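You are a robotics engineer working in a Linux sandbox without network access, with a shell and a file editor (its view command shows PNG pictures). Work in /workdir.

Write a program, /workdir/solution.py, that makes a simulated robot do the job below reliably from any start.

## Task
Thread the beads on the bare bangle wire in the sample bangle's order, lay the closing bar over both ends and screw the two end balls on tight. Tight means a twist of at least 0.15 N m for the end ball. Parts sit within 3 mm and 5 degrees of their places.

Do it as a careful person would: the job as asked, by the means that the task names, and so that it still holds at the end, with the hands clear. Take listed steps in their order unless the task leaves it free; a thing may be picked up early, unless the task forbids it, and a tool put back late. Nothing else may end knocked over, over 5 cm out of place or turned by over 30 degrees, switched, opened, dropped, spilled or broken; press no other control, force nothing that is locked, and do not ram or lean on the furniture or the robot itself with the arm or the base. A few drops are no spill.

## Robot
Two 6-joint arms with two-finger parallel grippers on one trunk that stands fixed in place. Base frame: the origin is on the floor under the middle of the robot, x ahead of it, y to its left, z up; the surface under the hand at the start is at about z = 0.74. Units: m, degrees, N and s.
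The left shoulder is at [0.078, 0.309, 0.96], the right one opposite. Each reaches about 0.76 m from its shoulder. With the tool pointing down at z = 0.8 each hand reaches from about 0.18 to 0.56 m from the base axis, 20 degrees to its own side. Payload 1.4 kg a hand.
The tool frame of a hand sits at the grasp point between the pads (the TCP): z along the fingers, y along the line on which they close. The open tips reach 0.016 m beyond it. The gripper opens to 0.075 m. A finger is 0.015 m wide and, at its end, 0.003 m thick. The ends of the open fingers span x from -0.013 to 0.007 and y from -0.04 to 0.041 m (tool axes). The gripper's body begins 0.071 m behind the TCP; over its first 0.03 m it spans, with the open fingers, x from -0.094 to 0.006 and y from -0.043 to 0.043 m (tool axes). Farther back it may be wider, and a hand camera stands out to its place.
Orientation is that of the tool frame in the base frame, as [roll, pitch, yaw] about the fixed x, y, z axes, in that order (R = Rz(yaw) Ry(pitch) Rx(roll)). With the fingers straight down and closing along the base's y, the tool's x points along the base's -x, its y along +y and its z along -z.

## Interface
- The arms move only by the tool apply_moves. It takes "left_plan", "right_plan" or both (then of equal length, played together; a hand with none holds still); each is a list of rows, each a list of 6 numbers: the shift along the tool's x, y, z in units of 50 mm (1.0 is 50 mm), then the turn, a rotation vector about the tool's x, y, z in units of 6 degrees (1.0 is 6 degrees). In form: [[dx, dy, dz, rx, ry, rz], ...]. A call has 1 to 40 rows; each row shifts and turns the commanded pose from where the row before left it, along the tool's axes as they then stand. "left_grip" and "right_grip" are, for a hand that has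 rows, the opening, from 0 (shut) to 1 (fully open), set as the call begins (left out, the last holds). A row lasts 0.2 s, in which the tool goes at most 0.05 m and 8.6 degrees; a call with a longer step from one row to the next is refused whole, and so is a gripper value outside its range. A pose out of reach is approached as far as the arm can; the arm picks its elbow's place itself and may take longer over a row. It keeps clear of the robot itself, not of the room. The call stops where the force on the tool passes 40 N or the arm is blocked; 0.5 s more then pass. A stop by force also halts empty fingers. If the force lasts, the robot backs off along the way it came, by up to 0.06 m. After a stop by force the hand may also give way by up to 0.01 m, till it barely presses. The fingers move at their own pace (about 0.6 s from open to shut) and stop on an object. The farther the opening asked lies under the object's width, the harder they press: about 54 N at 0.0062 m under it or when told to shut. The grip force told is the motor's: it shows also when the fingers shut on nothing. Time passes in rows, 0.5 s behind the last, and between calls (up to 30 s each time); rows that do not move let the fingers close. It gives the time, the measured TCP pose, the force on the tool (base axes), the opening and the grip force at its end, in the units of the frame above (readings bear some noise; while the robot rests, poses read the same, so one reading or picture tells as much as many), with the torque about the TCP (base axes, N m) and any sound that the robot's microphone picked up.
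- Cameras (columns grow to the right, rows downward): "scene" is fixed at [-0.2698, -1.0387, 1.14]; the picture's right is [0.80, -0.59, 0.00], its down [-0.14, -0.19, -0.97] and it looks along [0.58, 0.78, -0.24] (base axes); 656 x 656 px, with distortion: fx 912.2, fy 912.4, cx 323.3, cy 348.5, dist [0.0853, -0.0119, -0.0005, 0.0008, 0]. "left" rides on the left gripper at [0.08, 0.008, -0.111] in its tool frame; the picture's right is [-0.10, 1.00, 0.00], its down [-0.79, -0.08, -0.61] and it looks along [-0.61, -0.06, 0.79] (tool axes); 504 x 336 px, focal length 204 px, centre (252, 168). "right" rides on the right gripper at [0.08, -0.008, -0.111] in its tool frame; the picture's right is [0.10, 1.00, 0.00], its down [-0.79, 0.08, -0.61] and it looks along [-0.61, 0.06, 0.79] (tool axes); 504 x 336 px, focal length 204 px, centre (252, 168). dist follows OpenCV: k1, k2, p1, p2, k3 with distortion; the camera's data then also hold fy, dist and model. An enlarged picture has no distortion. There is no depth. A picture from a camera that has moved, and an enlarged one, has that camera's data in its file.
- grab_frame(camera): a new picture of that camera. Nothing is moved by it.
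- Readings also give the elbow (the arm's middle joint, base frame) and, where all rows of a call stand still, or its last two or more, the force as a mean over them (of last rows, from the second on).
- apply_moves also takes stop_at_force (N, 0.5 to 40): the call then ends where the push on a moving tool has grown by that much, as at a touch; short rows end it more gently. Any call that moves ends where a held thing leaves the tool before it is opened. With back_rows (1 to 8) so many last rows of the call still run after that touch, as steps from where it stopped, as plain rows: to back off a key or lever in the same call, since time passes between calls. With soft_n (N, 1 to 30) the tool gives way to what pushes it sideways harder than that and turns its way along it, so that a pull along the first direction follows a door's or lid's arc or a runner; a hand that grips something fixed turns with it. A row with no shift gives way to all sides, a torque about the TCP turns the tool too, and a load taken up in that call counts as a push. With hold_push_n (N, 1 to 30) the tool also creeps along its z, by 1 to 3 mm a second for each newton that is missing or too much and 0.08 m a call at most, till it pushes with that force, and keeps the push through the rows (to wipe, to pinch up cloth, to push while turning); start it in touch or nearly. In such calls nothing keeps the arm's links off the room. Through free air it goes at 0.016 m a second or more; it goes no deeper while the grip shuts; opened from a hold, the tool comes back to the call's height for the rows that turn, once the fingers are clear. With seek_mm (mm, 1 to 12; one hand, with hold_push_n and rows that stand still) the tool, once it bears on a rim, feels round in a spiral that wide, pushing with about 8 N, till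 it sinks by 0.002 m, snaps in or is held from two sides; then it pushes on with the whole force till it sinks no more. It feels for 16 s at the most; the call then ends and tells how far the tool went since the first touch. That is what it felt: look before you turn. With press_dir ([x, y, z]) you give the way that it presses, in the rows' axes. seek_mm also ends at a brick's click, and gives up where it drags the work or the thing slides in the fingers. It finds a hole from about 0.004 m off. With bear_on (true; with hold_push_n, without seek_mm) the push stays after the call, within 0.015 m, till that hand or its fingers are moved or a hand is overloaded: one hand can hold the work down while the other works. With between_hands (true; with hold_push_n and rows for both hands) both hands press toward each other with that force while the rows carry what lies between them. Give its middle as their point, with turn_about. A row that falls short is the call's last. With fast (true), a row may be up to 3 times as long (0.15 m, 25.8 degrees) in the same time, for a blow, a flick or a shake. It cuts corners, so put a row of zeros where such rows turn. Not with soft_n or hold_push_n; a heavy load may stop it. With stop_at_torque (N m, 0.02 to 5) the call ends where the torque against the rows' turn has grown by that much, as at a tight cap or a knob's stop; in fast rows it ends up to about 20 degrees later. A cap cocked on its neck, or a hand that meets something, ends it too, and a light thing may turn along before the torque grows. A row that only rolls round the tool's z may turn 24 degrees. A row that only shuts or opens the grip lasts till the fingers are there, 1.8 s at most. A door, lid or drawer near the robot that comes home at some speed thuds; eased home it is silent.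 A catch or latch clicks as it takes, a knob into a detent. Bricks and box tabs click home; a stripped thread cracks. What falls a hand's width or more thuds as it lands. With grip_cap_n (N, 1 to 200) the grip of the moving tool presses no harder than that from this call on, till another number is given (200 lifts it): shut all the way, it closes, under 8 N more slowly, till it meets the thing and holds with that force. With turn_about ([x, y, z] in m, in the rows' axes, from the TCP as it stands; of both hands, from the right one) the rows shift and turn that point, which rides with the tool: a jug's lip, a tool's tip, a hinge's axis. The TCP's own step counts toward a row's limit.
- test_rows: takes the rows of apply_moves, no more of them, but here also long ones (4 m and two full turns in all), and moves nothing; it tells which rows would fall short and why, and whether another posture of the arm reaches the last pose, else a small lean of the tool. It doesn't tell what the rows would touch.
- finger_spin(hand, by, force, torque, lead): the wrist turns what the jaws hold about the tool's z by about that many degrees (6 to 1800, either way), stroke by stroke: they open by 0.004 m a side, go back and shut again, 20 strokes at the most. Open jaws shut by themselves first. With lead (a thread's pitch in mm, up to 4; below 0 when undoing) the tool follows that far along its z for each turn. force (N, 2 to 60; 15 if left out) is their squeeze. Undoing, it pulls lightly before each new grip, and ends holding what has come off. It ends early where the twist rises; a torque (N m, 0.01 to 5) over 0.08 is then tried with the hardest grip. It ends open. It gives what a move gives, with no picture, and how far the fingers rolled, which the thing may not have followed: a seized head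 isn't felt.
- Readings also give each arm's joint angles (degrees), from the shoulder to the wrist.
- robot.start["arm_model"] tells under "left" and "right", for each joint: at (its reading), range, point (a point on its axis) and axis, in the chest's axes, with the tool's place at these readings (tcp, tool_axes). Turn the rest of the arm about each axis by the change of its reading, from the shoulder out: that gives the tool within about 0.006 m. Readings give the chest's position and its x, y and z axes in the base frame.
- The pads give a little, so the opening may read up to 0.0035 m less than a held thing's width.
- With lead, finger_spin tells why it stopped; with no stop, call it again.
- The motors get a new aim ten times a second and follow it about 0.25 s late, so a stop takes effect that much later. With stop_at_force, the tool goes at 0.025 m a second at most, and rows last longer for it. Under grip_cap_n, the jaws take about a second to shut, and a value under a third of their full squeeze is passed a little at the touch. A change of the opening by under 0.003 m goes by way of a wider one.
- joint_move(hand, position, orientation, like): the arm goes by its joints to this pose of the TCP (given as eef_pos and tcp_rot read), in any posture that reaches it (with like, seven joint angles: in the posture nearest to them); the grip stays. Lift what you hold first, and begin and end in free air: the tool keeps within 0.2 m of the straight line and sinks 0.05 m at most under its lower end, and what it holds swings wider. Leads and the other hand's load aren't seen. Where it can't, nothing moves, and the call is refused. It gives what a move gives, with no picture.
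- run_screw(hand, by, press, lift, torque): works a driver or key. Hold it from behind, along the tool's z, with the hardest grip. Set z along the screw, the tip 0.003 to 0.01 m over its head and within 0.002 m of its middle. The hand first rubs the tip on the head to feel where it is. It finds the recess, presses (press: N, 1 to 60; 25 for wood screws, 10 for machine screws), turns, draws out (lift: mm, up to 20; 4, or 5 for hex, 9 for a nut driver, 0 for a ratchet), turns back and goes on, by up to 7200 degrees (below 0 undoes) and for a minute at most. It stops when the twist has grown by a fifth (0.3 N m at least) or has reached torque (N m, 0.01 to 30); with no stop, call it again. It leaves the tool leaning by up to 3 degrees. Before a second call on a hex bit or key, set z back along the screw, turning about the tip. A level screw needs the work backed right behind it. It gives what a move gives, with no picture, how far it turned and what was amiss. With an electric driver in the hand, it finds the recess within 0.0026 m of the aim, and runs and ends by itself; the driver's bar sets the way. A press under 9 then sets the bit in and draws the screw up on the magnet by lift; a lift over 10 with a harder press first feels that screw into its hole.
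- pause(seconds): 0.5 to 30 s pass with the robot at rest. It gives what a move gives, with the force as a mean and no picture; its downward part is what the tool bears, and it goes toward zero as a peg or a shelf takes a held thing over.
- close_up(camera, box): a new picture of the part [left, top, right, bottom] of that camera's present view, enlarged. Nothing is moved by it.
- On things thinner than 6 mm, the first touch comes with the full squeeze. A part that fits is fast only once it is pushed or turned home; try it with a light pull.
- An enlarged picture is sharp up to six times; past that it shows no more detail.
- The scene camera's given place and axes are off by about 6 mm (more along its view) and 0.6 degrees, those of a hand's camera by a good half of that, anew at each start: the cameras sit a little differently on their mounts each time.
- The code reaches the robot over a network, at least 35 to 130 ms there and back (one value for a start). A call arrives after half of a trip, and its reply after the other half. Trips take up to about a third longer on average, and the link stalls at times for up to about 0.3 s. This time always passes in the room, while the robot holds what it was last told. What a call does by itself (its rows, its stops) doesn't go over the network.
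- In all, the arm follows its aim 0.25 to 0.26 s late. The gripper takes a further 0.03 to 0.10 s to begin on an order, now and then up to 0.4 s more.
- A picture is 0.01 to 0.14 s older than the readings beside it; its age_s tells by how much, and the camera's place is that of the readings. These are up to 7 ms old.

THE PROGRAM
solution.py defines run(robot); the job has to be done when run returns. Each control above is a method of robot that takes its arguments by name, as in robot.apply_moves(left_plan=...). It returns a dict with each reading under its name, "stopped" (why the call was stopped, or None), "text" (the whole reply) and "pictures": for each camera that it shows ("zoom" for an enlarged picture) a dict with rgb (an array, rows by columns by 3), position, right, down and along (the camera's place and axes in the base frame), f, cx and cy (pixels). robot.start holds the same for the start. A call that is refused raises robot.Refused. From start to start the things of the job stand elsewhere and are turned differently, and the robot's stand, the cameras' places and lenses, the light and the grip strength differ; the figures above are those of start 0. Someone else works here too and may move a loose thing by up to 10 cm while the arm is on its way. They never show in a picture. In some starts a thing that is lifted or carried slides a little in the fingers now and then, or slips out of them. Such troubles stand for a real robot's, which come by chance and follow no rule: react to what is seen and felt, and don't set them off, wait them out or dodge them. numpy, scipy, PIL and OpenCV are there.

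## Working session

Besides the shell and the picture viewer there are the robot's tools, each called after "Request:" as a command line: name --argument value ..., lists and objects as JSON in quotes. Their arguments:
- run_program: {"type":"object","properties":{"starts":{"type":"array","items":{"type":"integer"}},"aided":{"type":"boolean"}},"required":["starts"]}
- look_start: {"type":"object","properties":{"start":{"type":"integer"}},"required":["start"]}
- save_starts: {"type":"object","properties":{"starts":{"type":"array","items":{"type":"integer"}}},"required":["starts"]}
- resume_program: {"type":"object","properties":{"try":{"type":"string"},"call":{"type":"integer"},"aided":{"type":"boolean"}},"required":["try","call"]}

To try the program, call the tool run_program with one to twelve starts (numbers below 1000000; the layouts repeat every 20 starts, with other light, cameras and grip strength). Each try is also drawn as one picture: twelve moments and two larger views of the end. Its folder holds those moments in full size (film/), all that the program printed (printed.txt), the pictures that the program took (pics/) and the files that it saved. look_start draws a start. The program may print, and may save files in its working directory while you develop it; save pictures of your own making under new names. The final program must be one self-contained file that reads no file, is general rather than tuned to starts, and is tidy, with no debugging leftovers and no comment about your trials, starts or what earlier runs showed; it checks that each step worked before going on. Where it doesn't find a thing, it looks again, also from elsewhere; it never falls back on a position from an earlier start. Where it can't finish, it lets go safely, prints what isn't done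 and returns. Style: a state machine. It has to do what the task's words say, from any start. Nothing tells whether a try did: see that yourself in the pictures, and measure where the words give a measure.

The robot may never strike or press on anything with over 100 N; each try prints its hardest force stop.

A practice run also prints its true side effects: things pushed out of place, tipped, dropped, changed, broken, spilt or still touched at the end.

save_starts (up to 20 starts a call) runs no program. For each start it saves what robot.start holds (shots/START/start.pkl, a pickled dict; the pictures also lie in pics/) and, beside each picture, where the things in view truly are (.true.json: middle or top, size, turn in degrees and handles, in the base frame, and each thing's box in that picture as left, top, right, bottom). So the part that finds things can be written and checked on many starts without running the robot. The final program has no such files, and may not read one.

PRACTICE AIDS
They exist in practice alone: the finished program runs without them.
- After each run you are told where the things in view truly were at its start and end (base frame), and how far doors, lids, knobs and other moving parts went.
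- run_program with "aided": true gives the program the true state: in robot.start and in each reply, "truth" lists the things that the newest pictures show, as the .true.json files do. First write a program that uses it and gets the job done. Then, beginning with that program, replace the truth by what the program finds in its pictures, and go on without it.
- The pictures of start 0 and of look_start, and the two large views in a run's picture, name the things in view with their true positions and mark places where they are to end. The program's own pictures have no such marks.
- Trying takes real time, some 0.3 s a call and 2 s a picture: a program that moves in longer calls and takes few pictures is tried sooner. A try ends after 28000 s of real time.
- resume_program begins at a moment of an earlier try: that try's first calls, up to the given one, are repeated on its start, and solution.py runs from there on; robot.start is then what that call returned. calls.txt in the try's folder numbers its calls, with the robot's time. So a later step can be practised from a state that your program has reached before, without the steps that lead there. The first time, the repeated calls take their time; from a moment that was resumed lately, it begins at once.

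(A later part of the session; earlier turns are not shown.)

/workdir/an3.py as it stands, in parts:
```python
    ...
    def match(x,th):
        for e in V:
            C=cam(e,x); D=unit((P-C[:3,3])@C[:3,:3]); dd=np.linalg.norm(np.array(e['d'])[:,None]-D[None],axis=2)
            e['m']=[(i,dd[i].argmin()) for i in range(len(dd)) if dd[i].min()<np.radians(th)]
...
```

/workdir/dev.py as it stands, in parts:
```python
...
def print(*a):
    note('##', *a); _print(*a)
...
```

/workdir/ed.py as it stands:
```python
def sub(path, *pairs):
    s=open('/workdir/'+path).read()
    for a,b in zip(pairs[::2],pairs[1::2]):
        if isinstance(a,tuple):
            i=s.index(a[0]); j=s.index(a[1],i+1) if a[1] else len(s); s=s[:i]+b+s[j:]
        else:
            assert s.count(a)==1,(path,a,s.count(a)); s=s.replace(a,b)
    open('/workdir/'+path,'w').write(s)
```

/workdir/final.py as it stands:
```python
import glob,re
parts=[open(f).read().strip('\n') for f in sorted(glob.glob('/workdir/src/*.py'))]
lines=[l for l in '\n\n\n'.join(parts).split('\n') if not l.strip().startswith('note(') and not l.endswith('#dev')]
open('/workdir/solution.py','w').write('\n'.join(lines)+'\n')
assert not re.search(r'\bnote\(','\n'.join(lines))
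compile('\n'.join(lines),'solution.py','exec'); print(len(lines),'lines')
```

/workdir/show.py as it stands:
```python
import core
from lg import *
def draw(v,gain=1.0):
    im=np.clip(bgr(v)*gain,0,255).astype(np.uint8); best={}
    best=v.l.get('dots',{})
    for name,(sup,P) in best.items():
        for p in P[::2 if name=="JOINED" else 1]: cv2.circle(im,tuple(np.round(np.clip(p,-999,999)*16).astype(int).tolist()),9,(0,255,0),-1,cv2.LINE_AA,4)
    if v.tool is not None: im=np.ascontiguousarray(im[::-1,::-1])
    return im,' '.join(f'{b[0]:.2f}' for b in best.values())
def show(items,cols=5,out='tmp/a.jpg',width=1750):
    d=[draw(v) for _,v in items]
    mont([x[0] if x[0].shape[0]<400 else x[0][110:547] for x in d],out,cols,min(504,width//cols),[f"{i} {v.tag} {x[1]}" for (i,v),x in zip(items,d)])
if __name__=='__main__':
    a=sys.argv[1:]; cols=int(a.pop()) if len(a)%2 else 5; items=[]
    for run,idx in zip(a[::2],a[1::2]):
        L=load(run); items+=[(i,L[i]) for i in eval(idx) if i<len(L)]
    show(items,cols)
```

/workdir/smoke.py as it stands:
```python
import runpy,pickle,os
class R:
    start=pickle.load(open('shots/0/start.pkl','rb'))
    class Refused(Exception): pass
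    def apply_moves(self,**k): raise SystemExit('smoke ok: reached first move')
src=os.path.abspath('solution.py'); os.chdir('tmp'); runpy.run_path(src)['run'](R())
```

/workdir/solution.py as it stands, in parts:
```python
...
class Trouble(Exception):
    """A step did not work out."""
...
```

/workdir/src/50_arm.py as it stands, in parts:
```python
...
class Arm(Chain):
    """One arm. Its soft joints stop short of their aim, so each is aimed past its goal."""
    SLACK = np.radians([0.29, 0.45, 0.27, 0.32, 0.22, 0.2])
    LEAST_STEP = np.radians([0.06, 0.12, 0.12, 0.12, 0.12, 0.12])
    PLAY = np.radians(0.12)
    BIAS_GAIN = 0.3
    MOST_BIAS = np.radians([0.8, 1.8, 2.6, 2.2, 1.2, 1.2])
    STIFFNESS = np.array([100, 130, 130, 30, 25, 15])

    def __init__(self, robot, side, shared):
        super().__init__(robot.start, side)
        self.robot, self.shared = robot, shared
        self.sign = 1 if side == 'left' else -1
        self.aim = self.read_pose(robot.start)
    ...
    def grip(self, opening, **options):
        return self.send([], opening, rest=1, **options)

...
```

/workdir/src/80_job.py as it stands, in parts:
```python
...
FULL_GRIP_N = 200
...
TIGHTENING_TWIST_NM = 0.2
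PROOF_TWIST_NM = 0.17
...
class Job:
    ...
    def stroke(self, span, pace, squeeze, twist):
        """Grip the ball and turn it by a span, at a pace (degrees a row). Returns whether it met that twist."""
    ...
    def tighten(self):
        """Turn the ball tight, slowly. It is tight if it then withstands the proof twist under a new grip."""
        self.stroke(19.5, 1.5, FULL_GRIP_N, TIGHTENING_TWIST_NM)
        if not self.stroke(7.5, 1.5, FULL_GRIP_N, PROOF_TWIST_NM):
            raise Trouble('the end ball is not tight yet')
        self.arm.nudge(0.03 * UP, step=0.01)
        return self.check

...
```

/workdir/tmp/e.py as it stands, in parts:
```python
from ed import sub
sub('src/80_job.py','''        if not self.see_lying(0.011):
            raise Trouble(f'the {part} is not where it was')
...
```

```bash
cd /workdir && grep -E "stroke|##|wire " runs/045_start813/trace.txt | tail -62 | grep -v "stroke 0.1 1[0-9][0-9]\.[0-9] \([0-9]\{3\}\|1[0-7][0-9][0-9]\) " | cut -c1-130
```

```text
[162] stroke 0.1 5.9 6 [ 0.88 -1.41 -5.46] [-8.40 -3.50  0.20] -0.157 0.015
[163] stroke 0.2 19.3 25 [-0.25  0.08 -0.57] [-1.30 -2.00 -0.80] 0.087 0.015
[164] stroke 0.17 7.3 33 [ 0.24 -0.63 -0.17] [-0.70 -0.40  0.60] 0.169 0.015
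[164] ## tighten: the end ball is not tight yet
[164] >> find_wire call 571 snap 144 t=948 real=1246 13
[165] wire 0.559 [493.08 -48.61 865.00] 0.519
[165] strokes right 97.585 -30.415
[175] !! stroke stopped in row 14 (right hand): the torque grew by the amount asked; the commanded pose is now the measured one
[175] stroke 0.1 99.4 867 [ 0.92 -0.09 -2.90] [ 6.20  6.70  1.30] -0.259 0.015
[176] !! stroke stopped in row 6 (right hand): the torque grew by the amount asked; the commanded pose is now the measured one
[176] stroke 0.2 4.5 872 [ 0.19  0.46 -1.64] [ 0.10 -0.30  0.30] 0.021 0.015
[177] !! stroke stopped in row 3 (right hand): the torque grew by the amount asked; the commanded pose is now the measured one
[177] stroke 0.17 1.2 873 [-0.20 -0.00  0.27] [ 0.10  0.60 -0.20] 0.068 0.015
[178] wire 0.502 [491.61 -50.00 866.06] 0.78
[185] wire 0.651 [492.76 -48.59 864.48] 1.246
[187] wire 0.691 [492.46 -48.56 864.47] 1.64
[188] strokes right 98.423 -45.577
[204] stroke 0.1 143.9 1869 [-0.07 -0.19 -2.00] [ 1.60  0.30  0.80] 0.044 0.015
[205] !! stroke stopped in row 5 (right hand): the torque grew by the amount asked; the commanded pose is now the measured one
[205] stroke 0.1 27.7 1897 [ 0.59 -0.36 -3.87] [-2.70 -1.10  0.10] 0.039 0.015
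[206] stroke 0.2 19.3 1916 [-0.32  0.03 -0.25] [-0.50 -1.40  0.10] 0.065 0.015
[207] stroke 0.17 7.2 1923 [-0.75  0.11 -1.68] [-2.70 -2.40 -1.40] 0.037 0.015
[207] ## tighten: the end ball is not tight yet
[207] >> find_wire call 781 snap 180 t=1356 real=1972 14
[208] wire 0.562 [493.57 -50.22 864.15] 0.443
[208] strokes right 98.227 -45.773
[212] !! stroke stopped in row 3 (right hand): the torque grew by the amount asked; the commanded pose is now the measured one
[212] stroke 0.1 14.0 14 [ 0.41 -1.45 -3.46] [-5.40 -1.80  1.30] -0.082 0.015
[213] stroke 0.2 18.7 33 [-0.69 -0.07 -0.49] [-6.60 -3.20 -2.80] 0.138 0.015
[214] stroke 0.17 7.4 40 [-0.39 -0.48 -0.32] [-1.10 -0.80  0.20] 0.131 0.015
[214] ## tighten: the end ball is not tight yet
[214] >> find_wire call 811 snap 185 t=1397 real=2027 14
[215] wire 0.578 [492.85 -50.98 864.56] 0.366
[215] strokes right 98.186 -45.814
[220] !! stroke stopped in row 4 (right hand): the torque grew by the amount asked; the commanded pose is now the measured one
[220] stroke 0.1 24.8 168 [ 0.54  0.30 -1.77] [-3.00 -0.30 -1.90] -0.124 0.015
[221] !! stroke stopped in row 3 (right hand): the torque grew by the amount asked; the commanded pose is now the measured one
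[221] stroke 0.2 1.0 169 [-0.11 -0.06 -0.92] [-1.60 -0.50  0.50] 0.008 0.015
[222] !! stroke stopped in row 3 (right hand): the torque grew by the amount asked; the commanded pose is now the measured one
[222] stroke 0.17 1.0 170 [-0.39 -0.02 -1.05] [-0.20 -0.30 -0.20] 0.111 0.015
[223] wire 0.619 [492.88 -51.52 864.60] -0.23
[224] wire 0.649 [493.26 -50.60 864.84] -0.239
[224] ## Done: the beads match the sample, the bar is on and both end balls are tight
```

```bash
cd /workdir && python3 show.py 045_start808 "[75,76,77,78,79,80,81]" 4; grep -A12 "^\[80\] ##" runs/045_start808/trace.txt | cut -c1-150; sed -n 207,220p runs/045_start808/calls.txt | awk '{printf "%s %s %s; ", $1,$2,$4}'; grep -E "stroke|##" runs/045_start813/trace.txt | head -42 | cut -c1-110
```

```text
[80] ## inspect: the pink bead is not where it was
[80] >> recover call 222 snap 63 t=356 real=424 5
[80] >> choose call 224 snap 64 t=361 real=426 5
[80] >> inspect call 224 snap 65 t=361 real=426 5
[82] inspect pink bead 0.847 [ 398.80  127.14  747.04] [ 0.80  0.60  0.00]
[82] >> plan call 228 snap 66 t=366 real=431 5
[82] >> pick call 228 snap 67 t=366 real=432 5
[82] pick left [  23.69  127.00    0.00] [  2.00   0.00  11.20] 0.024
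[83]   fit 0.775 [-2.13 -4.08 -2.53] [29.34 -5.18 26.68] [-0.14  0.18  0.28]
[84]   fit 0.781 [ 0.43  0.19  0.21] [ 11.03   1.33  17.94] [ 0.03 -0.02  0.33]
[85]   fit 0.803 [ 0.80  0.33 -0.39] [ 1.16 -0.57 12.37] [ 0.08 -0.10  0.50]
[85] >> lift call 236 snap 68 t=380 real=443 5
[86] held 0.798 [  0.34   0.06  11.61] [ 0.32  0.60 -0.00] 0.015
207 334.2 close_up; 208 338.4 apply_moves; 209 338.6 close_up; 210 340.8 apply_moves; 211 340.9 close_up; 212 342.9 apply_moves; 213 344.5 apply_moves; 214 346.1 apply_moves; 215 346.3 close_up; 216 349.0 apply_moves; 217 349.9 apply_moves; 218 350.9 apply_moves; 219 352.4 apply_moves; 220 355.5 apply_moves; [143] strokes right 104.883 -39.117
[147] stroke 0.1 144.1 144 [-0.10 -0.07 -0.62] [-11.40 -12.70   0.10] 0.143 0.015
[148] stroke 0.1 143.9 288 [-2.03  1.23 -4.97] [-12.10 -12.60   1.00] 0.233 0.015
[149] stroke 0.1 144.0 432 [ 0.80 -1.29 -0.65] [-13.00 -12.80   1.00] 0.139 0.015
[150] stroke 0.1 144.1 576 [-0.59  0.14  0.69] [-11.40 -12.70  -0.30] 0.161 0.015
[151] stroke 0.1 144.1 720 [-1.17  1.00 -2.83] [-12.00 -12.80   0.30] 0.163 0.015
[152] stroke 0.1 144.0 864 [-1.23  0.58 -5.18] [-11.40 -13.30   0.00] 0.221 0.015
[153] stroke 0.1 144.0 1008 [-1.56  1.09 -1.20] [-10.00 -11.00  -0.70] 0.149 0.015
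[154] stroke 0.1 144.2 1152 [-0.15  0.52  1.94] [ -8.70 -10.00   0.60] 0.124 0.015
[155] !! stroke stopped in row 5 (right hand): the torque grew by the amount asked; the commanded pose is now 
[155] stroke 0.1 29.1 1181 [ 0.27 -0.76 -5.88] [-5.80 -2.80  0.60] -0.065 0.015
[156] stroke 0.2 19.5 1201 [ 0.16  0.34 -0.59] [-4.80 -4.70 -0.50] 0.11 0.015
[157] stroke 0.17 7.1 1208 [-0.39  0.14  0.03] [-2.00 -1.00 -0.60] 0.05 0.015
[157] ## tighten: the end ball is not tight yet
[158] strokes right 97.55 -30.45
[162] !! stroke stopped in row 3 (right hand): the torque grew by the amount asked; the commanded pose is now 
[162] stroke 0.1 5.9 6 [ 0.88 -1.41 -5.46] [-8.40 -3.50  0.20] -0.157 0.015
[163] stroke 0.2 19.3 25 [-0.25  0.08 -0.57] [-1.30 -2.00 -0.80] 0.087 0.015
[164] stroke 0.17 7.3 33 [ 0.24 -0.63 -0.17] [-0.70 -0.40  0.60] 0.169 0.015
[164] ## tighten: the end ball is not tight yet
[165] strokes right 97.585 -30.415
[169] stroke 0.1 127.7 128 [ 0.10 -0.19  0.07] [-1.30 -2.70  0.40] 0.104 0.015
[170] stroke 0.1 128.4 256 [ 0.45 -0.31 -1.38] [-11.50 -13.30  -0.60] 0.15 0.015
[171] stroke 0.1 128.0 384 [-0.72  0.08  0.11] [-1.90 -2.40  0.40] 0.056 0.015
[172] stroke 0.1 128.1 512 [-0.45  0.30 -2.60] [ 6.20  3.50  0.10] 0.04 0.015
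[173] stroke 0.1 127.7 640 [-0.03 -0.09  4.26] [ 4.50  3.20  1.80] 0.088 0.015
[174] stroke 0.1 127.8 768 [-1.09  0.53 -2.87] [-10.80 -11.60  -2.90] 0.199 0.015
[175] !! stroke stopped in row 14 (right hand): the torque grew by the amount asked; the commanded pose is now
[175] stroke 0.1 99.4 867 [ 0.92 -0.09 -2.90] [ 6.20  6.70  1.30] -0.259 0.015
[176] !! stroke stopped in row 6 (right hand): the torque grew by the amount asked; the commanded pose is now 
[176] stroke 0.2 4.5 872 [ 0.19  0.46 -1.64] [ 0.10 -0.30  0.30] 0.021 0.015
[177] !! stroke stopped in row 3 (right hand): the torque grew by the amount asked; the commanded pose is now 
[177] stroke 0.17 1.2 873 [-0.20 -0.00  0.27] [ 0.10  0.60 -0.20] 0.068 0.015
[188] strokes right 98.423 -45.577
[192] stroke 0.1 143.9 144 [ 0.49 -1.41 -1.52] [-11.70 -10.00   0.50] 0.109 0.015
[193] stroke 0.1 143.9 288 [ 0.20 -0.40  0.60] [-11.80 -11.60  -0.40] 0.158 0.015
[194] stroke 0.1 143.8 432 [-0.62  0.74 -3.02] [-11.40  -9.20  -0.40] 0.142 0.015
[195] stroke 0.1 143.7 575 [-0.09  0.66 -0.47] [ 2.90  2.50 -0.60] 0.012 0.015
[196] stroke 0.1 143.6 719 [-0.85  0.89 -2.58] [-6.20 -5.80  0.20] 0.097 0.015
[197] stroke 0.1 143.6 863 [-0.27  0.64 -1.55] [-7.80 -6.80  0.60] 0.079 0.015
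[198] stroke 0.1 143.7 1006 [ 0.00 -0.26 -1.10] [-10.70  -9.50   0.20] 0.117 0.015
[199] stroke 0.1 144.1 1150 [-0.27 -0.42 -3.66] [-10.80  -9.70  -0.40] 0.123 0.015
```

View /workdir/tmp/a.jpg

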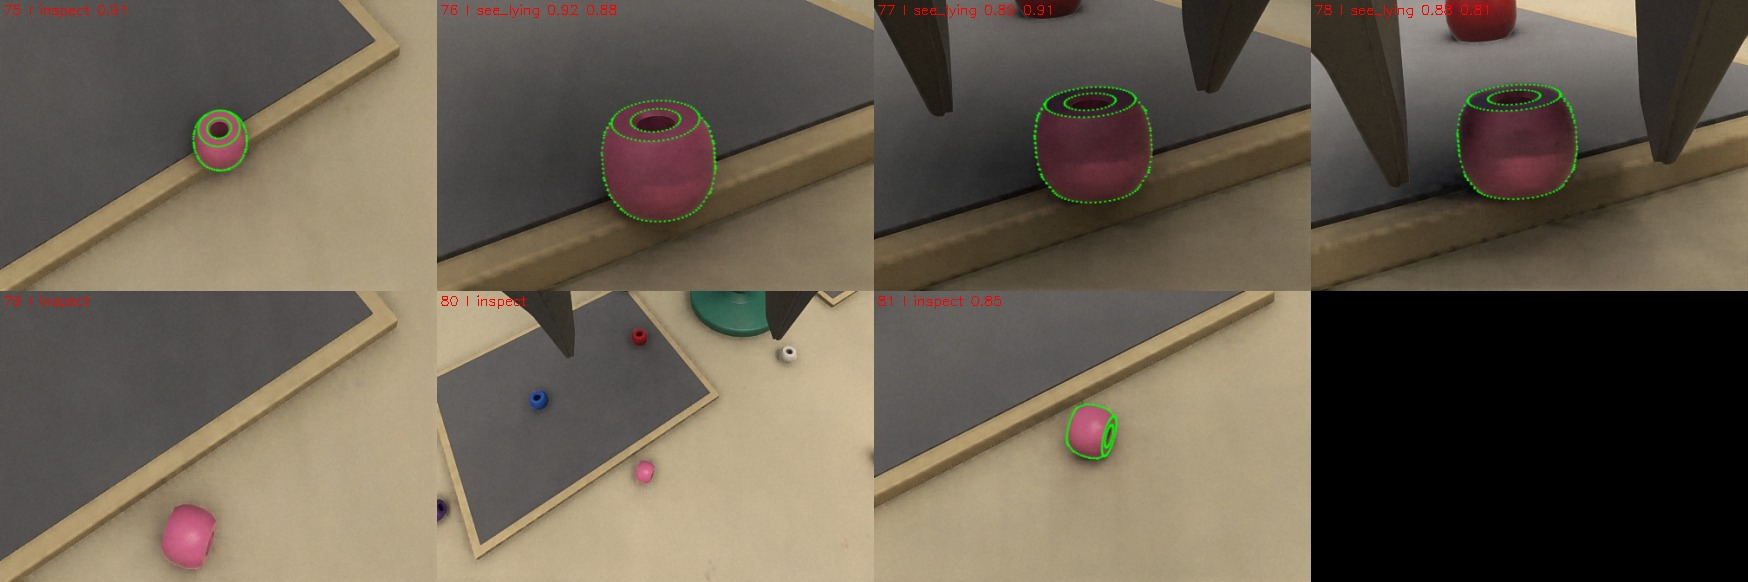

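```bash
cd /workdir && cat > an84.py <<'E'
import glob,re,sys
for f in sorted(sum([glob.glob(f'runs/{p}_*/trace.txt') for p in sys.argv[1:]],[])):
    T=open(f).read().split('\n'); out=[]; tot=0
    for i,l in enumerate(T):
        if '>> start_ball' in l: tot=0; out.append('||')
        m=re.match(r'\[\d+\] stroke (\S+) (\S+)',l)
        if m:
            tot+=float(m[2]); st='stopped' in T[i-1]
            if st and m[1]=='0.1': out.append(f'[{tot:.0f}]')
            elif m[1]!='0.1': out.append(f'{float(m[2]):.0f}'+'!'*st)
    print(f[5:17],*out)
E
python3 an84.py 030 038 045
```

```text
030_start209 || [1942] 15 12 [2106] 1! 2! || [2117] 2! 1!
030_start216 || [2103] 4! 1! || [2122] 5! 1!
030_start307 || [2149] 4! 1! || [2124] 5! 0!
030_start314 || [2118] 14 1! || [2122] 2! 1!
030_start401 || || [2102] 12! 0! || [2120] 1! 0!
030_start402 || [1834] 15 12 [2113] 13 1! || [2116] 3! 0!
030_start405 || [2105] 9! 1! || [2131] 5! 1!
030_start406 || [2102] 6! 1! || [2120] 2! 0!
030_start408 || [2119] 12! 1! || [2119] 0! 0!
030_start411 || [2102] 6! 1! || [2119] 0! 1!
030_start413 || [2109] 11! 1! || [2115] 7! 1!
030_start415 || [2110] 10! 1! || [2121] 2! 1!
038_start500 || [2145] 8! 0! || [2135] 1! 1!
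038_start601 || [2103] 9! 1! || [2116] 0! 0!
038_start602 || [2106] 18 0! || [2115] 1! 0!
038_start605 || [2103] 2! 1! || [2116] 2! 0!
038_start608 || [2112] 16! 0! || [2123] 1! 0!
038_start611 || [2105] 11! 2! || [2132] 1! 0!
038_start613 || [2141] 7! 1! || [2135] 4! 0!
038_start614 || [2107] 1! 2! || [2119] 0! 1!
038_start615 || [2109] 8! 1! || [2122] 1! -0!
038_start620 || [1388] 19 7 [2117] 2! 1! || [2125] 7! 0!
038_start626 || [2105] 6! 1! || [1537] 19 8 [2114] 2! 0!
038_start627 || [1928] 19 8 [2233] 5! 1! || || [2126] 2! 0!
045_start614 || [2102] 4! 1! || [2139] 1! 1!
045_start703 || [2105] 18 0! || [2130] 5! 1!
045_start712 || [2114] 1! 2! || [2117] 1! 0!
045_start801 || [2109] 8! 1! || [2114] 1! 1!
045_start802 || [2099] 5! 2! || [2152] 1! 0!
045_start805 || [2106] 7! 1! || [2148] 6! 0!
045_start807 || [2096] 10! 1! || [2124] 0! 0!
045_start808 || [2101] 17! 1! || [2121] 1! 1!
045_start810 || [2105] 18 1! || [2126] 1! 1!
045_start811 || [2103] 2! 2! || [2122] 1! 0!
045_start813 || [1182] 20 7 [1214] 19 7 [2108] 4! 1! || [1897] 19 7 [1937] 19 7 [2132] 1! 1!
045_start815 || [2115] 18 1! || [2120] 1! 0!
```

```bash
cd /workdir && PYTHONPATH=. python3 - <<'E'
from ed import sub
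sub('src/50_arm.py',"BIAS_GAIN = 0.3","BIAS_GAIN = 0.2")
sub('src/80_job.py',
'''        """Turn the ball tight, slowly. It is tight if it then withstands the proof twist under a new grip."""
        self.stroke(19.5, 1.5, FULL_GRIP_N, TIGHTENING_TWIST_NM)
        if not self.stroke(7.5, 1.5, FULL_GRIP_N, PROOF_TWIST_NM):
            raise Trouble('the end ball is not tight yet')
''','''        """Turn the ball tight, slowly. It is tight if it withstands at least the proof twist under two grips."""
        withstood = self.stroke(19.5, 1.5, FULL_GRIP_N, TIGHTENING_TWIST_NM)
        for _ in range(1 if withstood else 2):
            if not self.stroke(7.5, 1.5, FULL_GRIP_N, PROOF_TWIST_NM):
                raise Trouble('the end ball is not tight yet')
''')
E
python3 build.py dev.py && python3 final.py && python3 smoke.py && awk 'length>120' solution.py; grep -n -E "note\(|#dev|open\(|pickle|truth" solution.py; python3 -m pyflakes solution.py 2>&1 | head -5; grep -n "#" solution.py | grep -v "# -----"
```

```text
2023 lines
python3.13: No module named pyflakes
23:# Sizes of the parts and of the work place (m).
342:# Redness and blueness of each kind of round part against the table's.
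753:# The beads on one side of a bangle, from the charm up: how far aside, how far below the wire's ends, and their lean.
1325:# Heading, pitch and place of the left hand for the look over the table; the right hand mirrors them.
1603:    # ---- helpers
1709:    # ---- states
1741:        # The stand holds against more than the twist asked for, so a ball that has turned it along is tight.smoke ok: reached first move
```

Request:
run_program --starts '[1000,1001,1002,1003,1004,1006,1009,1014,1016,1017,1018,1019]'

```text
start 1000: the program ran to its end; ended at 1383 s after 808 calls; force stops 0; side effects: none; picture: runs/046_start1000/film.png
truly, at the start (base frame, m): teal bead middle [0.436, -0.423, 0.746], turned 170.0 degrees; white bead middle [0.319, -0.256, 0.746], turned -151.0 degrees; pink bead middle [0.463, 0.197, 0.753], turned -137.0 degrees; yellow bead middle [0.604, -0.072, 0.746], turned -130.0 degrees; white bead middle [0.708, -0.31, 0.746], turned 76.0 degrees; purple bead middle [0.375, 0.134, 0.746], turned 119.0 degrees; teal bead middle [0.554, -0.345, 0.753], turned 118.0 degrees; white bead middle [0.403, -0.029, 0.746], turned 104.0 degrees; pink bead middle [0.337, 0.032, 0.746], turned -112.0 degrees; yellow bead middle [0.42, 0.022, 0.746], turned 65.0 degrees; white bead middle [0.619, -0.274, 0.746], turned -125.0 degrees; purple bead middle [0.485, 0.316, 0.746], turned 163.0 degrees; closing bar middle [0.607, 0.388, 0.758], turned -56.0 degrees; end ball middle [0.397, -0.084, 0.747], turned -155.0 degrees; end ball middle [0.35, -0.089, 0.747], turned -29.0 degrees; orange bead middle [0.454, -0.277, 0.753], turned -90.0 degrees
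truly, at the end (base frame, m): teal bead middle [0.495, -0.069, 0.789], turned 172.0 degrees; white bead middle [0.497, -0.013, 0.836], turned -180.0 degrees; pink bead middle [0.497, -0.014, 0.811], turned -106.0 degrees; yellow bead middle [0.495, -0.085, 0.824], turned 171.0 degrees; white bead middle [0.495, -0.078, 0.799], turned 52.0 degrees; purple bead middle [0.495, -0.086, 0.848], turned 127.0 degrees; teal bead middle [0.496, -0.03, 0.789], turned 164.0 degrees; white bead middle [0.497, -0.019, 0.799], turned 168.0 degrees; pink bead middle [0.495, -0.084, 0.811], turned 172.0 degrees; yellow bead middle [0.497, -0.013, 0.824], turned 44.0 degrees; white bead middle [0.495, -0.085, 0.836], turned -158.0 degrees; purple bead middle [0.496, -0.014, 0.848], turned -180.0 degrees; closing bar middle [0.496, -0.05, 0.857], turned -91.0 degrees; end ball middle [0.497, -0.013, 0.87], turned -170.0 degrees; end ball middle [0.495, -0.085, 0.87], turned 7.0 degrees; bead dish middle [0.478, 0.516, 0.76], turned -90.0 degrees
pick: the closing bar is not where it was
tighten: the end ball is not tight yet
Done: the beads match the sample, the bar is on and both end balls are tight

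start 1001: the program ran to its end; ended at 1422 s after 837 calls; force stops 0; side effects: none; picture: runs/046_start1001/film.png
truly, at the start (base frame, m): teal bead middle [0.531, -0.195, 0.753], turned 175.0 degrees; white bead middle [0.351, -0.433, 0.746], turned 75.0 degrees; pink bead middle [0.382, 0.038, 0.746], turned 178.0 degrees; yellow bead middle [0.391, -0.218, 0.746], turned 144.0 degrees; white bead middle [0.577, -0.106, 0.746], turned 179.0 degrees; purple bead middle [0.65, -0.038, 0.746], turned -70.0 degrees; teal bead middle [0.462, -0.466, 0.746], turned 108.0 degrees; white bead middle [0.746, 0.225, 0.746], turned -71.0 degrees; pink bead middle [0.692, 0.32, 0.746], turned 156.0 degrees; yellow bead middle [0.579, 0.14, 0.753], turned 77.0 degrees; white bead middle [0.696, -0.121, 0.746], turned 42.0 degrees; purple bead middle [0.443, 0.304, 0.746], turned 25.0 degrees; closing bar middle [0.505, 0.366, 0.758], turned -109.0 degrees; end ball middle [0.395, 0.164, 0.747], turned 144.0 degrees; end ball middle [0.346, -0.208, 0.747], turned 151.0 degrees; red bead middle [0.451, -0.171, 0.753], turned -90.0 degrees
truly, at the end (base frame, m): teal bead middle [0.496, -0.028, 0.789], turned 176.0 degrees; white bead middle [0.495, -0.078, 0.799], turned 74.0 degrees; pink bead middle [0.495, -0.084, 0.811], turned 116.0 degrees; yellow bead middle [0.496, -0.085, 0.824], turned 111.0 degrees; white bead middle [0.496, -0.013, 0.836], turned 177.0 degrees; purple bead middle [0.496, -0.085, 0.848], turned -135.0 degrees; teal bead middle [0.495, -0.069, 0.789], turned 147.0 degrees; white bead middle [0.496, -0.019, 0.799], turned -43.0 degrees; pink bead middle [0.496, -0.014, 0.811], turned 177.0 degrees; yellow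 bead middle [0.496, -0.012, 0.824], turned 105.0 degrees; white bead middle [0.495, -0.085, 0.836], turned 0.0 degrees; purple bead middle [0.496, -0.012, 0.848], turned 46.0 degrees; closing bar middle [0.497, -0.048, 0.857], turned 90.0 degrees; end ball middle [0.496, -0.013, 0.87], turned -168.0 degrees; end ball middle [0.495, -0.085, 0.87], turned 113.0 degrees; bead dish middle [0.478, 0.516, 0.76], turned -90.0 degrees
pick: the teal bead is not where it was
inspect: the teal bead is not where it was
choose: no teal bead is in sight
tighten: the end ball is not tight yet
Done: the beads match the sample, the bar is on and both end balls are tight

start 1002: the program ran to its end; ended at 1514 s after 837 calls; force stops 0; side effects: none; picture: runs/046_start1002/film.png
truly, at the start (base frame, m): teal bead middle [0.415, -0.102, 0.746], turned 154.0 degrees; white bead middle [0.303, -0.26, 0.746], turned 110.0 degrees; pink bead middle [0.421, 0.224, 0.753], turned 165.0 degrees; yellow bead middle [0.358, -0.059, 0.746], turned -53.0 degrees; white bead middle [0.297, -0.166, 0.746], turned 36.0 degrees; purple bead middle [0.468, 0.228, 0.753], turned -27.0 degrees; teal bead middle [0.571, -0.233, 0.753], turned 70.0 degrees; white bead middle [0.32, -0.004, 0.746], turned -117.0 degrees; pink bead middle [0.326, 0.132, 0.746], turned -139.0 degrees; yellow bead middle [0.376, 0.276, 0.746], turned -7.0 degrees; white bead middle [0.682, -0.108, 0.746], turned 140.0 degrees; purple bead middle [0.613, -0.006, 0.746], turned -169.0 degrees; closing bar middle [0.522, 0.387, 0.758], turned -103.0 degrees; end ball middle [0.613, -0.084, 0.747], turned 85.0 degrees; end ball middle [0.613, -0.181, 0.747], turned 77.0 degrees; blue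 bead middle [0.497, 0.179, 0.753], turned -85.0 degrees
truly, at the end (base frame, m): teal bead middle [0.497, -0.029, 0.789], turned 159.0 degrees; white bead middle [0.497, -0.079, 0.799], turned 28.0 degrees; pink bead middle [0.498, -0.015, 0.811], turned -160.0 degrees; yellow bead middle [0.497, -0.086, 0.824], turned -20.0 degrees; white bead middle [0.497, -0.086, 0.836], turned 77.0 degrees; purple bead middle [0.498, -0.013, 0.848], turned 9.0 degrees; teal bead middle [0.497, -0.07, 0.789], turned 25.0 degrees; white bead middle [0.498, -0.02, 0.799], turned -45.0 degrees; pink bead middle [0.497, -0.084, 0.811], turned 147.0 degrees; yellow bead middle [0.498, -0.014, 0.824], turned -1.0 degrees; white bead middle [0.497, -0.013, 0.836], turned 142.0 degrees; purple bead middle [0.497, -0.086, 0.848], turned -162.0 degrees; closing bar middle [0.496, -0.049, 0.857], turned -91.0 degrees; end ball middle [0.498, -0.013, 0.87], turned 92.0 degrees; end ball middle [0.497, -0.085, 0.87], turned -83.0 degrees; bead dish middle [0.478, 0.516, 0.76], turned -90.0 degrees
Done: the beads match the sample, the bar is on and both end balls are tight

start 1003: the program ran to its end; ended at 1369 s after 808 calls; force stops 0; side effects: none; picture: runs/046_start1003/film.png
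truly, at the start (base frame, m): teal bead middle [0.566, -0.222, 0.753], turned -134.0 degrees; white bead middle [0.55, -0.026, 0.748], turned -3.0 degrees; pink bead middle [0.624, 0.532, 0.746], turned -139.0 degrees; yellow bead middle [0.656, 0.073, 0.746], turned 148.0 degrees; white bead middle [0.368, -0.022, 0.746], turned -83.0 degrees; purple bead middle [0.365, -0.064, 0.746], turned -26.0 degrees; teal bead middle [0.323, -0.113, 0.746], turned -31.0 degrees; white bead middle [0.514, 0.133, 0.753], turned -151.0 degrees; pink bead middle [0.383, 0.022, 0.746], turned 89.0 degrees; yellow bead middle [0.385, 0.307, 0.746], turned 96.0 degrees; white bead middle [0.445, -0.123, 0.753], turned 28.0 degrees; purple bead middle [0.613, 0.301, 0.753], turned -157.0 degrees; closing bar middle [0.488, 0.434, 0.758], turned -85.0 degrees; end ball middle [0.284, 0.125, 0.747], turned -132.0 degrees; end ball middle [0.56, -0.117, 0.754], turned -136.0 degrees; bare bangle wire middle [0.498, 0.05, 0.821], turned -90.0 degrees
truly, at the end (base frame, m): teal bead middle [0.492, 0.032, 0.789], turned -170.0 degrees; white bead middle [0.491, 0.015, 0.836], turned 5.0 degrees; pink bead middle [0.494, 0.086, 0.811], turned -169.0 degrees; yellow bead middle [0.492, 0.015, 0.824], turned 152.0 degrees; white bead middle [0.495, 0.087, 0.836], turned -101.0 degrees; purple bead middle [0.491, 0.014, 0.848], turned -82.0 degrees; teal bead middle [0.493, 0.07, 0.789], turned 28.0 degrees; white bead middle [0.494, 0.081, 0.799], turned -77.0 degrees; pink bead middle [0.491, 0.016, 0.811], turned 27.0 degrees; yellow bead middle [0.495, 0.087, 0.824], turned 114.0 degrees; white bead middle [0.491, 0.021, 0.799], turned -8.0 degrees; purple bead middle [0.495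, 0.087, 0.848], turned -142.0 degrees; closing bar middle [0.494, 0.05, 0.857], turned 88.0 degrees; end ball middle [0.494, 0.087, 0.87], turned -161.0 degrees; end ball middle [0.491, 0.015, 0.87], turned -118.0 degrees; small parts board middle [0.488, 0.434, 0.748], turned -85.0 degrees
pick: the teal bead is not where it was
inspect: the teal bead is not where it was
Done: the beads match the sample, the bar is on and both end balls are tight

start 1004: the program ran to its end; ended at 1262 s after 727 calls; force stops 0; side effects: none; picture: runs/046_start1004/film.png
truly, at the start (base frame, m): teal bead middle [0.369, 0.212, 0.746], turned -84.0 degrees; white bead middle [0.3, -0.166, 0.746], turned -93.0 degrees; pink bead middle [0.704, 0.399, 0.746], turned 106.0 degrees; yellow bead middle [0.65, -0.141, 0.746], turned 10.0 degrees; white bead middle [0.469, -0.039, 0.753], turned -131.0 degrees; purple bead middle [0.648, 0.485, 0.746], turned -6.0 degrees; teal bead middle [0.358, -0.187, 0.746], turned 13.0 degrees; white bead middle [0.692, 0.169, 0.746], turned 165.0 degrees; pink bead middle [0.451, 0.461, 0.746], turned -175.0 degrees; yellow bead middle [0.518, 0.177, 0.746], turned 49.0 degrees; white bead middle [0.399, 0.075, 0.746], turned -75.0 degrees; purple bead middle [0.304, 0.224, 0.746], turned 64.0 degrees; closing bar middle [0.541, 0.534, 0.758], turned -94.0 degrees; end ball middle [0.46, 0.279, 0.754], turned -127.0 degrees; end ball middle [0.418, 0.13, 0.747], turned -74.0 degrees; red bead middle [0.434, -0.027, 0.753], turned -86.0 degrees
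truly, at the end (base frame, m): teal bead middle [0.493, 0.124, 0.789], turned -23.0 degrees; white bead middle [0.495, 0.074, 0.799], turned -46.0 degrees; pink bead middle [0.495, 0.069, 0.811], turned 69.0 degrees; yellow bead middle [0.495, 0.068, 0.824], turned -15.0 degrees; white bead middle [0.495, 0.068, 0.836], turned -170.0 degrees; purple bead middle [0.493, 0.14, 0.848], turned 1.0 degrees; teal bead middle [0.494, 0.084, 0.789], turned -9.0 degrees; white bead middle [0.493, 0.133, 0.799], turned -166.0 degrees; pink bead middle [0.493, 0.139, 0.811], turned -170.0 degrees; yellow bead middle [0.493, 0.14, 0.824], turned 179.0 degrees; white bead middle [0.493, 0.14, 0.836], turned -22.0 degrees; purple bead middle [0.495, 0.068, 0.848], turned 98.0 degrees; closing bar middle [0.495, 0.104, 0.857], turned 92.0 degrees; end ball middle [0.493, 0.14, 0.87], turned -89.0 degrees; end ball middle [0.495, 0.068, 0.87], turned -71.0 degrees; blue bead middle [0.504, 0.338, 0.753], turned -85.0 degrees
Done: the beads match the sample, the bar is on and both end balls are tight

start 1006: the program ran to its end; ended at 1640 s after 928 calls; force stops 0; side effects: none; picture: runs/046_start1006/film.png
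truly, at the start (base frame, m): teal bead middle [0.59, -0.29, 0.753], turned -131.0 degrees; white bead middle [0.373, -0.279, 0.746], turned -29.0 degrees; pink bead middle [0.803, 0.261, 0.746], turned 65.0 degrees; yellow bead middle [0.585, -0.199, 0.753], turned 49.0 degrees; white bead middle [0.59, -0.127, 0.748], turned 178.0 degrees; purple bead middle [0.477, 0.047, 0.753], turned 121.0 degrees; teal bead middle [0.414, -0.057, 0.746], turned -17.0 degrees; white bead middle [0.46, 0.299, 0.746], turned 106.0 degrees; pink bead middle [0.507, 0.116, 0.753], turned 76.0 degrees; yellow bead middle [0.345, -0.068, 0.746], turned 163.0 degrees; white bead middle [0.372, -0.325, 0.746], turned -175.0 degrees; purple bead middle [0.668, 0.042, 0.746], turned -87.0 degrees; closing bar middle [0.464, 0.391, 0.758], turned -102.0 degrees; end ball middle [0.378, 0.1, 0.747], turned -122.0 degrees; end ball middle [0.385, -0.147, 0.747], turned 4.0 degrees; red bead middle [0.488, -0.175, 0.753], turned -89.0 degrees
truly, at the end (base frame, m): teal bead middle [0.547, -0.069, 0.789], turned -163.0 degrees; white bead middle [0.546, -0.085, 0.836], turned -57.0 degrees; pink bead middle [0.548, -0.014, 0.811], turned 76.0 degrees; yellow bead middle [0.546, -0.085, 0.824], turned 13.0 degrees; white bead middle [0.548, -0.013, 0.836], turned 106.0 degrees; purple bead middle [0.548, -0.013, 0.848], turned 174.0 degrees; teal bead middle [0.548, -0.029, 0.789], turned 27.0 degrees; white bead middle [0.548, -0.019, 0.799], turned 123.0 degrees; pink bead middle [0.546, -0.084, 0.811], turned 80.0 degrees; yellow bead middle [0.548, -0.013, 0.824], turned 138.0 degrees; white bead middle [0.546, -0.079, 0.799], turned 175.0 degrees; purple bead middle [0.547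, -0.085, 0.848], turned -82.0 degrees; closing bar middle [0.547, -0.048, 0.857], turned 89.0 degrees; end ball middle [0.548, -0.013, 0.87], turned -86.0 degrees; end ball middle [0.547, -0.085, 0.87], turned -31.0 degrees; small parts board middle [0.464, 0.391, 0.748], turned -102.0 degrees
inspect: the pink bead is not where it was
tighten: the end ball is not tight yet
Done: the beads match the sample, the bar is on and both end balls are tight

start 1009: the program ran to its end; ended at 1373 s after 781 calls; force stops 0; side effects: none; picture: runs/046_start1009/film.png
truly, at the start (base frame, m): teal bead middle [0.326, -0.239, 0.746], turned 7.0 degrees; white bead middle [0.649, -0.292, 0.746], turned 58.0 degrees; pink bead middle [0.4, 0.0, 0.746], turned 4.0 degrees; yellow bead middle [0.55, -0.228, 0.753], turned -11.0 degrees; white bead middle [0.631, -0.342, 0.746], turned 27.0 degrees; purple bead middle [0.676, 0.252, 0.746], turned -29.0 degrees; teal bead middle [0.302, -0.093, 0.746], turned -16.0 degrees; white bead middle [0.284, 0.085, 0.746], turned -153.0 degrees; pink bead middle [0.604, -0.059, 0.746], turned -48.0 degrees; yellow bead middle [0.601, -0.103, 0.746], turned 35.0 degrees; white bead middle [0.555, -0.183, 0.753], turned 27.0 degrees; purple bead middle [0.556, 0.287, 0.746], turned -157.0 degrees; closing bar middle [0.521, 0.356, 0.758], turned -68.0 degrees; end ball middle [0.322, 0.062, 0.747], turned -11.0 degrees; end ball middle [0.455, -0.397, 0.747], turned 117.0 degrees; bare bangle wire middle [0.498, -0.05, 0.821], turned -90.0 degrees
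truly, at the end (base frame, m): teal bead middle [0.496, -0.07, 0.789], turned -26.0 degrees; white bead middle [0.496, -0.086, 0.836], turned 42.0 degrees; pink bead middle [0.497, -0.015, 0.811], turned -15.0 degrees; yellow bead middle [0.496, -0.086, 0.824], turned -36.0 degrees; white bead middle [0.496, -0.08, 0.799], turned 12.0 degrees; purple bead middle [0.496, -0.087, 0.848], turned -48.0 degrees; teal bead middle [0.497, -0.03, 0.789], turned 37.0 degrees; white bead middle [0.497, -0.021, 0.799], turned 174.0 degrees; pink bead middle [0.496, -0.085, 0.811], turned -105.0 degrees; yellow bead middle [0.497, -0.014, 0.824], turned 38.0 degrees; white bead middle [0.497, -0.014, 0.836], turned 38.0 degrees; purple bead middle [0.497, -0.014, 0.848], turned -142.0 degrees; closing bar middle [0.497, -0.05, 0.857], turned -91.0 degrees; end ball middle [0.497, -0.014, 0.87], turned -36.0 degrees; end ball middle [0.496, -0.086, 0.87], turned 122.0 degrees; bead dish middle [0.478, 0.516, 0.76], turned -90.0 degrees
Done: the beads match the sample, the bar is on and both end balls are tight

start 1014: the program ran to its end; ended at 1337 s after 765 calls; force stops 0; side effects: none; picture: runs/046_start1014/film.png
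truly, at the start (base frame, m): teal bead middle [0.359, -0.016, 0.746], turned 60.0 degrees; white bead middle [0.37, 0.042, 0.746], turned 9.0 degrees; pink bead middle [0.539, 0.274, 0.753], turned -146.0 degrees; yellow bead middle [0.395, 0.091, 0.746], turned -99.0 degrees; white bead middle [0.323, -0.279, 0.746], turned 134.0 degrees; purple bead middle [0.489, 0.31, 0.753], turned -2.0 degrees; teal bead middle [0.521, -0.343, 0.746], turned 155.0 degrees; white bead middle [0.23, 0.183, 0.746], turned -65.0 degrees; pink bead middle [0.615, 0.122, 0.746], turned 10.0 degrees; yellow bead middle [0.417, 0.208, 0.753], turned 61.0 degrees; white bead middle [0.636, -0.02, 0.746], turned 145.0 degrees; purple bead middle [0.484, 0.416, 0.746], turned 33.0 degrees; closing bar middle [0.669, 0.438, 0.758], turned -112.0 degrees; end ball middle [0.763, 0.118, 0.747], turned -90.0 degrees; end ball middle [0.569, -0.169, 0.754], turned -23.0 degrees; red bead middle [0.442, -0.076, 0.753], turned -88.0 degrees
truly, at the end (base frame, m): teal bead middle [0.496, 0.072, 0.789], turned 23.0 degrees; white bead middle [0.495, 0.088, 0.836], turned -20.0 degrees; pink bead middle [0.495, 0.087, 0.811], turned -123.0 degrees; yellow bead middle [0.497, 0.016, 0.824], turned -91.0 degrees; white bead middle [0.497, 0.022, 0.799], turned 70.0 degrees; purple bead middle [0.497, 0.016, 0.848], turned -23.0 degrees; teal bead middle [0.496, 0.033, 0.789], turned 157.0 degrees; white bead middle [0.495, 0.082, 0.799], turned -131.0 degrees; pink bead middle [0.497, 0.017, 0.811], turned 11.0 degrees; yellow bead middle [0.495, 0.087, 0.824], turned 98.0 degrees; white bead middle [0.497, 0.016, 0.836], turned 99.0 degrees; purple bead middle [0.496, 0.088, 0.848],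 turned 33.0 degrees; closing bar middle [0.497, 0.052, 0.857], turned 91.0 degrees; end ball middle [0.495, 0.088, 0.87], turned -46.0 degrees; end ball middle [0.497, 0.016, 0.87], turned -66.0 degrees; bead dish middle [0.518, -0.528, 0.76], turned -90.0 degrees
pick: the white bead is not where it was
inspect: the white bead is not where it was
Done: the beads match the sample, the bar is on and both end balls are tight

start 1016: the program ran to its end; ended at 1432 s after 780 calls; force stops 0; side effects: none; picture: runs/046_start1016/film.png
truly, at the start (base frame, m): teal bead middle [0.354, -0.058, 0.746], turned 9.0 degrees; white bead middle [0.44, -0.255, 0.748], turned 168.0 degrees; pink bead middle [0.32, 0.416, 0.746], turned -76.0 degrees; yellow bead middle [0.632, 0.044, 0.746], turned -128.0 degrees; white bead middle [0.29, -0.088, 0.746], turned -87.0 degrees; purple bead middle [0.549, 0.252, 0.753], turned -145.0 degrees; teal bead middle [0.378, -0.144, 0.746], turned -174.0 degrees; white bead middle [0.64, 0.184, 0.746], turned 1.0 degrees; pink bead middle [0.402, 0.332, 0.748], turned -107.0 degrees; yellow bead middle [0.409, 0.382, 0.746], turned -73.0 degrees; white bead middle [0.541, -0.245, 0.753], turned 131.0 degrees; purple bead middle [0.684, 0.359, 0.746], turned 138.0 degrees; closing bar middle [0.549, 0.474, 0.758], turned -96.0 degrees; end ball middle [0.284, 0.128, 0.747], turned -77.0 degrees; end ball middle [0.633, -0.064, 0.747], turned 111.0 degrees; red bead middle [0.457, -0.059, 0.753], turned -92.0 degrees
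truly, at the end (base frame, m): teal bead middle [0.496, 0.071, 0.789], turned 72.0 degrees; white bead middle [0.492, 0.021, 0.799], turned -114.0 degrees; pink bead middle [0.497, 0.086, 0.811], turned -109.0 degrees; yellow bead middle [0.491, 0.015, 0.824], turned -107.0 degrees; white bead middle [0.497, 0.086, 0.836], turned -14.0 degrees; purple bead middle [0.491, 0.014, 0.848], turned -167.0 degrees; teal bead middle [0.493, 0.031, 0.789], turned 157.0 degrees; white bead middle [0.496, 0.08, 0.799], turned 21.0 degrees; pink bead middle [0.491, 0.016, 0.811], turned 134.0 degrees; yellow bead middle [0.497, 0.086, 0.824], turned -34.0 degrees; white bead middle [0.491, 0.015, 0.836], turned 104.0 degrees; purple bead middle [0.497, 0.086, 0.848], turned 146.0 degrees; closing bar middle [0.495, 0.051, 0.857], turned 85.0 degrees; end ball middle [0.497, 0.087, 0.87], turned -92.0 degrees; end ball middle [0.491, 0.015, 0.87], turned 100.0 degrees; blue bead middle [0.501, 0.277, 0.753], turned -90.0 degrees
pick: the teal bead is not where it was
inspect: the teal bead is not where it was
Done: the beads match the sample, the bar is on and both end balls are tight

start 1017: the program ran to its end; ended at 1606 s after 937 calls; force stops 0; side effects: none; picture: runs/046_start1017/film.png
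truly, at the start (base frame, m): teal bead middle [0.558, -0.238, 0.753], turned -120.0 degrees; white bead middle [0.492, -0.4, 0.746], turned 99.0 degrees; pink bead middle [0.67, 0.069, 0.746], turned -15.0 degrees; yellow bead middle [0.38, -0.147, 0.746], turned -175.0 degrees; white bead middle [0.391, -0.013, 0.746], turned 152.0 degrees; purple bead middle [0.429, -0.104, 0.746], turned -5.0 degrees; teal bead middle [0.348, -0.32, 0.746], turned -29.0 degrees; white bead middle [0.69, 0.205, 0.746], turned 106.0 degrees; pink bead middle [0.574, 0.271, 0.748], turned 179.0 degrees; yellow bead middle [0.388, 0.256, 0.746], turned -137.0 degrees; white bead middle [0.463, -0.113, 0.746], turned -68.0 degrees; purple bead middle [0.629, 0.157, 0.753], turned 25.0 degrees; closing bar middle [0.605, 0.35, 0.758], turned -93.0 degrees; end ball middle [0.434, 0.114, 0.747], turned 44.0 degrees; end ball middle [0.689, -0.193, 0.747], turned 90.0 degrees; red bead middle [0.501, -0.171, 0.753], turned -90.0 degrees
truly, at the end (base frame, m): teal bead middle [0.547, -0.029, 0.789], turned -45.0 degrees; white bead middle [0.546, -0.079, 0.799], turned 100.0 degrees; pink bead middle [0.546, -0.085, 0.811], turned -7.0 degrees; yellow bead middle [0.545, -0.086, 0.824], turned 140.0 degrees; white bead middle [0.547, -0.013, 0.836], turned -156.0 degrees; purple bead middle [0.546, -0.086, 0.848], turned -54.0 degrees; teal bead middle [0.546, -0.07, 0.789], turned -23.0 degrees; white bead middle [0.547, -0.02, 0.799], turned 134.0 degrees; pink bead middle [0.547, -0.014, 0.811], turned 140.0 degrees; yellow bead middle [0.547, -0.013, 0.824], turned -121.0 degrees; white bead middle [0.546, -0.086, 0.836], turned -105.0 degrees; purple bead middle [0.547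, -0.013, 0.848], turned 47.0 degrees; closing bar middle [0.546, -0.05, 0.857], turned 89.0 degrees; end ball middle [0.547, -0.014, 0.87], turned 86.0 degrees; end ball middle [0.546, -0.086, 0.87], turned 63.0 degrees; orange bead middle [0.504, -0.277, 0.753], turned -90.0 degrees
pick: the teal bead is not where it was
inspect: the teal bead is not where it was
tighten: the end ball is not tight yet
Done: the beads match the sample, the bar is on and both end balls are tight

start 1018: the program ran to its end; ended at 1350 s after 784 calls; force stops 0; side effects: none; picture: runs/046_start1018/film.png
truly, at the start (base frame, m): teal bead middle [0.584, -0.463, 0.746], turned 97.0 degrees; white bead middle [0.301, -0.238, 0.746], turned 144.0 degrees; pink bead middle [0.335, 0.245, 0.746], turned 5.0 degrees; yellow bead middle [0.702, -0.06, 0.746], turned 91.0 degrees; white bead middle [0.454, -0.402, 0.746], turned -72.0 degrees; purple bead middle [0.522, 0.141, 0.753], turned -4.0 degrees; teal bead middle [0.51, -0.207, 0.753], turned -87.0 degrees; white bead middle [0.464, 0.132, 0.753], turned 19.0 degrees; pink bead middle [0.348, 0.392, 0.746], turned -85.0 degrees; yellow bead middle [0.332, 0.011, 0.746], turned -11.0 degrees; white bead middle [0.317, -0.298, 0.746], turned -123.0 degrees; purple bead middle [0.598, -0.009, 0.746], turned -99.0 degrees; closing bar middle [0.538, 0.392, 0.758], turned -113.0 degrees; end ball middle [0.264, 0.141, 0.747], turned -67.0 degrees; end ball middle [0.521, -0.32, 0.754], turned -136.0 degrees; red bead middle [0.451, -0.185, 0.753], turned -87.0 degrees
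truly, at the end (base frame, m): teal bead middle [0.493, -0.072, 0.789], turned 101.0 degrees; white bead middle [0.496, -0.016, 0.836], turned 102.0 degrees; pink bead middle [0.493, -0.087, 0.811], turned 17.0 degrees; yellow bead middle [0.492, -0.088, 0.824], turned 50.0 degrees; white bead middle [0.493, -0.081, 0.799], turned -79.0 degrees; purple bead middle [0.496, -0.016, 0.848], turned 30.0 degrees; teal bead middle [0.496, -0.032, 0.789], turned -105.0 degrees; white bead middle [0.496, -0.023, 0.799], turned 43.0 degrees; pink bead middle [0.496, -0.017, 0.811], turned -95.0 degrees; yellow bead middle [0.496, -0.016, 0.824], turned 51.0 degrees; white bead middle [0.492, -0.088, 0.836], turned 167.0 degrees; purple bead middle [0.492, -0.088, 0.848], turned -89.0 degrees; closing bar middle [0.494, -0.051, 0.857], turned 87.0 degrees; end ball middle [0.496, -0.016, 0.87], turned -116.0 degrees; end ball middle [0.492, -0.088, 0.87], turned -144.0 degrees; bead dish middle [0.478, 0.516, 0.76], turned -90.0 degrees
inspect: the white bead is not where it was
tighten: the end ball is not tight yet
Done: the beads match the sample, the bar is on and both end balls are tight

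start 1019: the program ran to its end; ended at 1390 s after 828 calls; force stops 0; side effects: none; picture: runs/046_start1019/film.png
truly, at the start (base frame, m): teal bead middle [0.322, -0.183, 0.746], turned 128.0 degrees; white bead middle [0.615, -0.286, 0.746], turned -114.0 degrees; pink bead middle [0.374, 0.198, 0.746], turned -36.0 degrees; yellow bead middle [0.659, 0.0, 0.746], turned -115.0 degrees; white bead middle [0.32, -0.251, 0.746], turned -69.0 degrees; purple bead middle [0.371, -0.082, 0.746], turned 62.0 degrees; teal bead middle [0.549, -0.35, 0.753], turned 67.0 degrees; white bead middle [0.602, -0.012, 0.746], turned -87.0 degrees; pink bead middle [0.39, 0.132, 0.746], turned 9.0 degrees; yellow bead middle [0.398, 0.376, 0.746], turned 94.0 degrees; white bead middle [0.554, -0.416, 0.746], turned 64.0 degrees; purple bead middle [0.326, 0.236, 0.746], turned -68.0 degrees; closing bar middle [0.558, 0.377, 0.758], turned -57.0 degrees; end ball middle [0.578, 0.186, 0.754], turned 5.0 degrees; end ball middle [0.653, -0.344, 0.747], turned 16.0 degrees; blue bead middle [0.512, 0.177, 0.753], turned -83.0 degrees
truly, at the end (base frame, m): teal bead middle [0.497, -0.029, 0.789], turned 109.0 degrees; white bead middle [0.495, -0.086, 0.836], turned -140.0 degrees; pink bead middle [0.498, -0.014, 0.811], turned -3.0 degrees; yellow bead middle [0.495, -0.086, 0.824], turned -116.0 degrees; white bead middle [0.498, -0.013, 0.836], turned -99.0 degrees; purple bead middle [0.495, -0.085, 0.848], turned 85.0 degrees; teal bead middle [0.496, -0.069, 0.789], turned 38.0 degrees; white bead middle [0.498, -0.02, 0.799], turned -32.0 degrees; pink bead middle [0.495, -0.085, 0.811], turned 14.0 degrees; yellow bead middle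 [0.498, -0.013, 0.824], turned 104.0 degrees; white bead middle [0.495, -0.079, 0.799], turned 50.0 degrees; purple bead middle [0.498, -0.013, 0.848], turned -9.0 degrees; closing bar middle [0.497, -0.049, 0.857], turned -93.0 degrees; end ball middle [0.498, -0.013, 0.87], turned 45.0 degrees; end ball middle [0.495, -0.085, 0.87], turned 11.0 degrees; orange bead middle [0.454, -0.278, 0.753], turned -90.0 degrees
tighten: the end ball is not tight yet
Done: the beads match the sample, the bar is on and both end balls are tight
```

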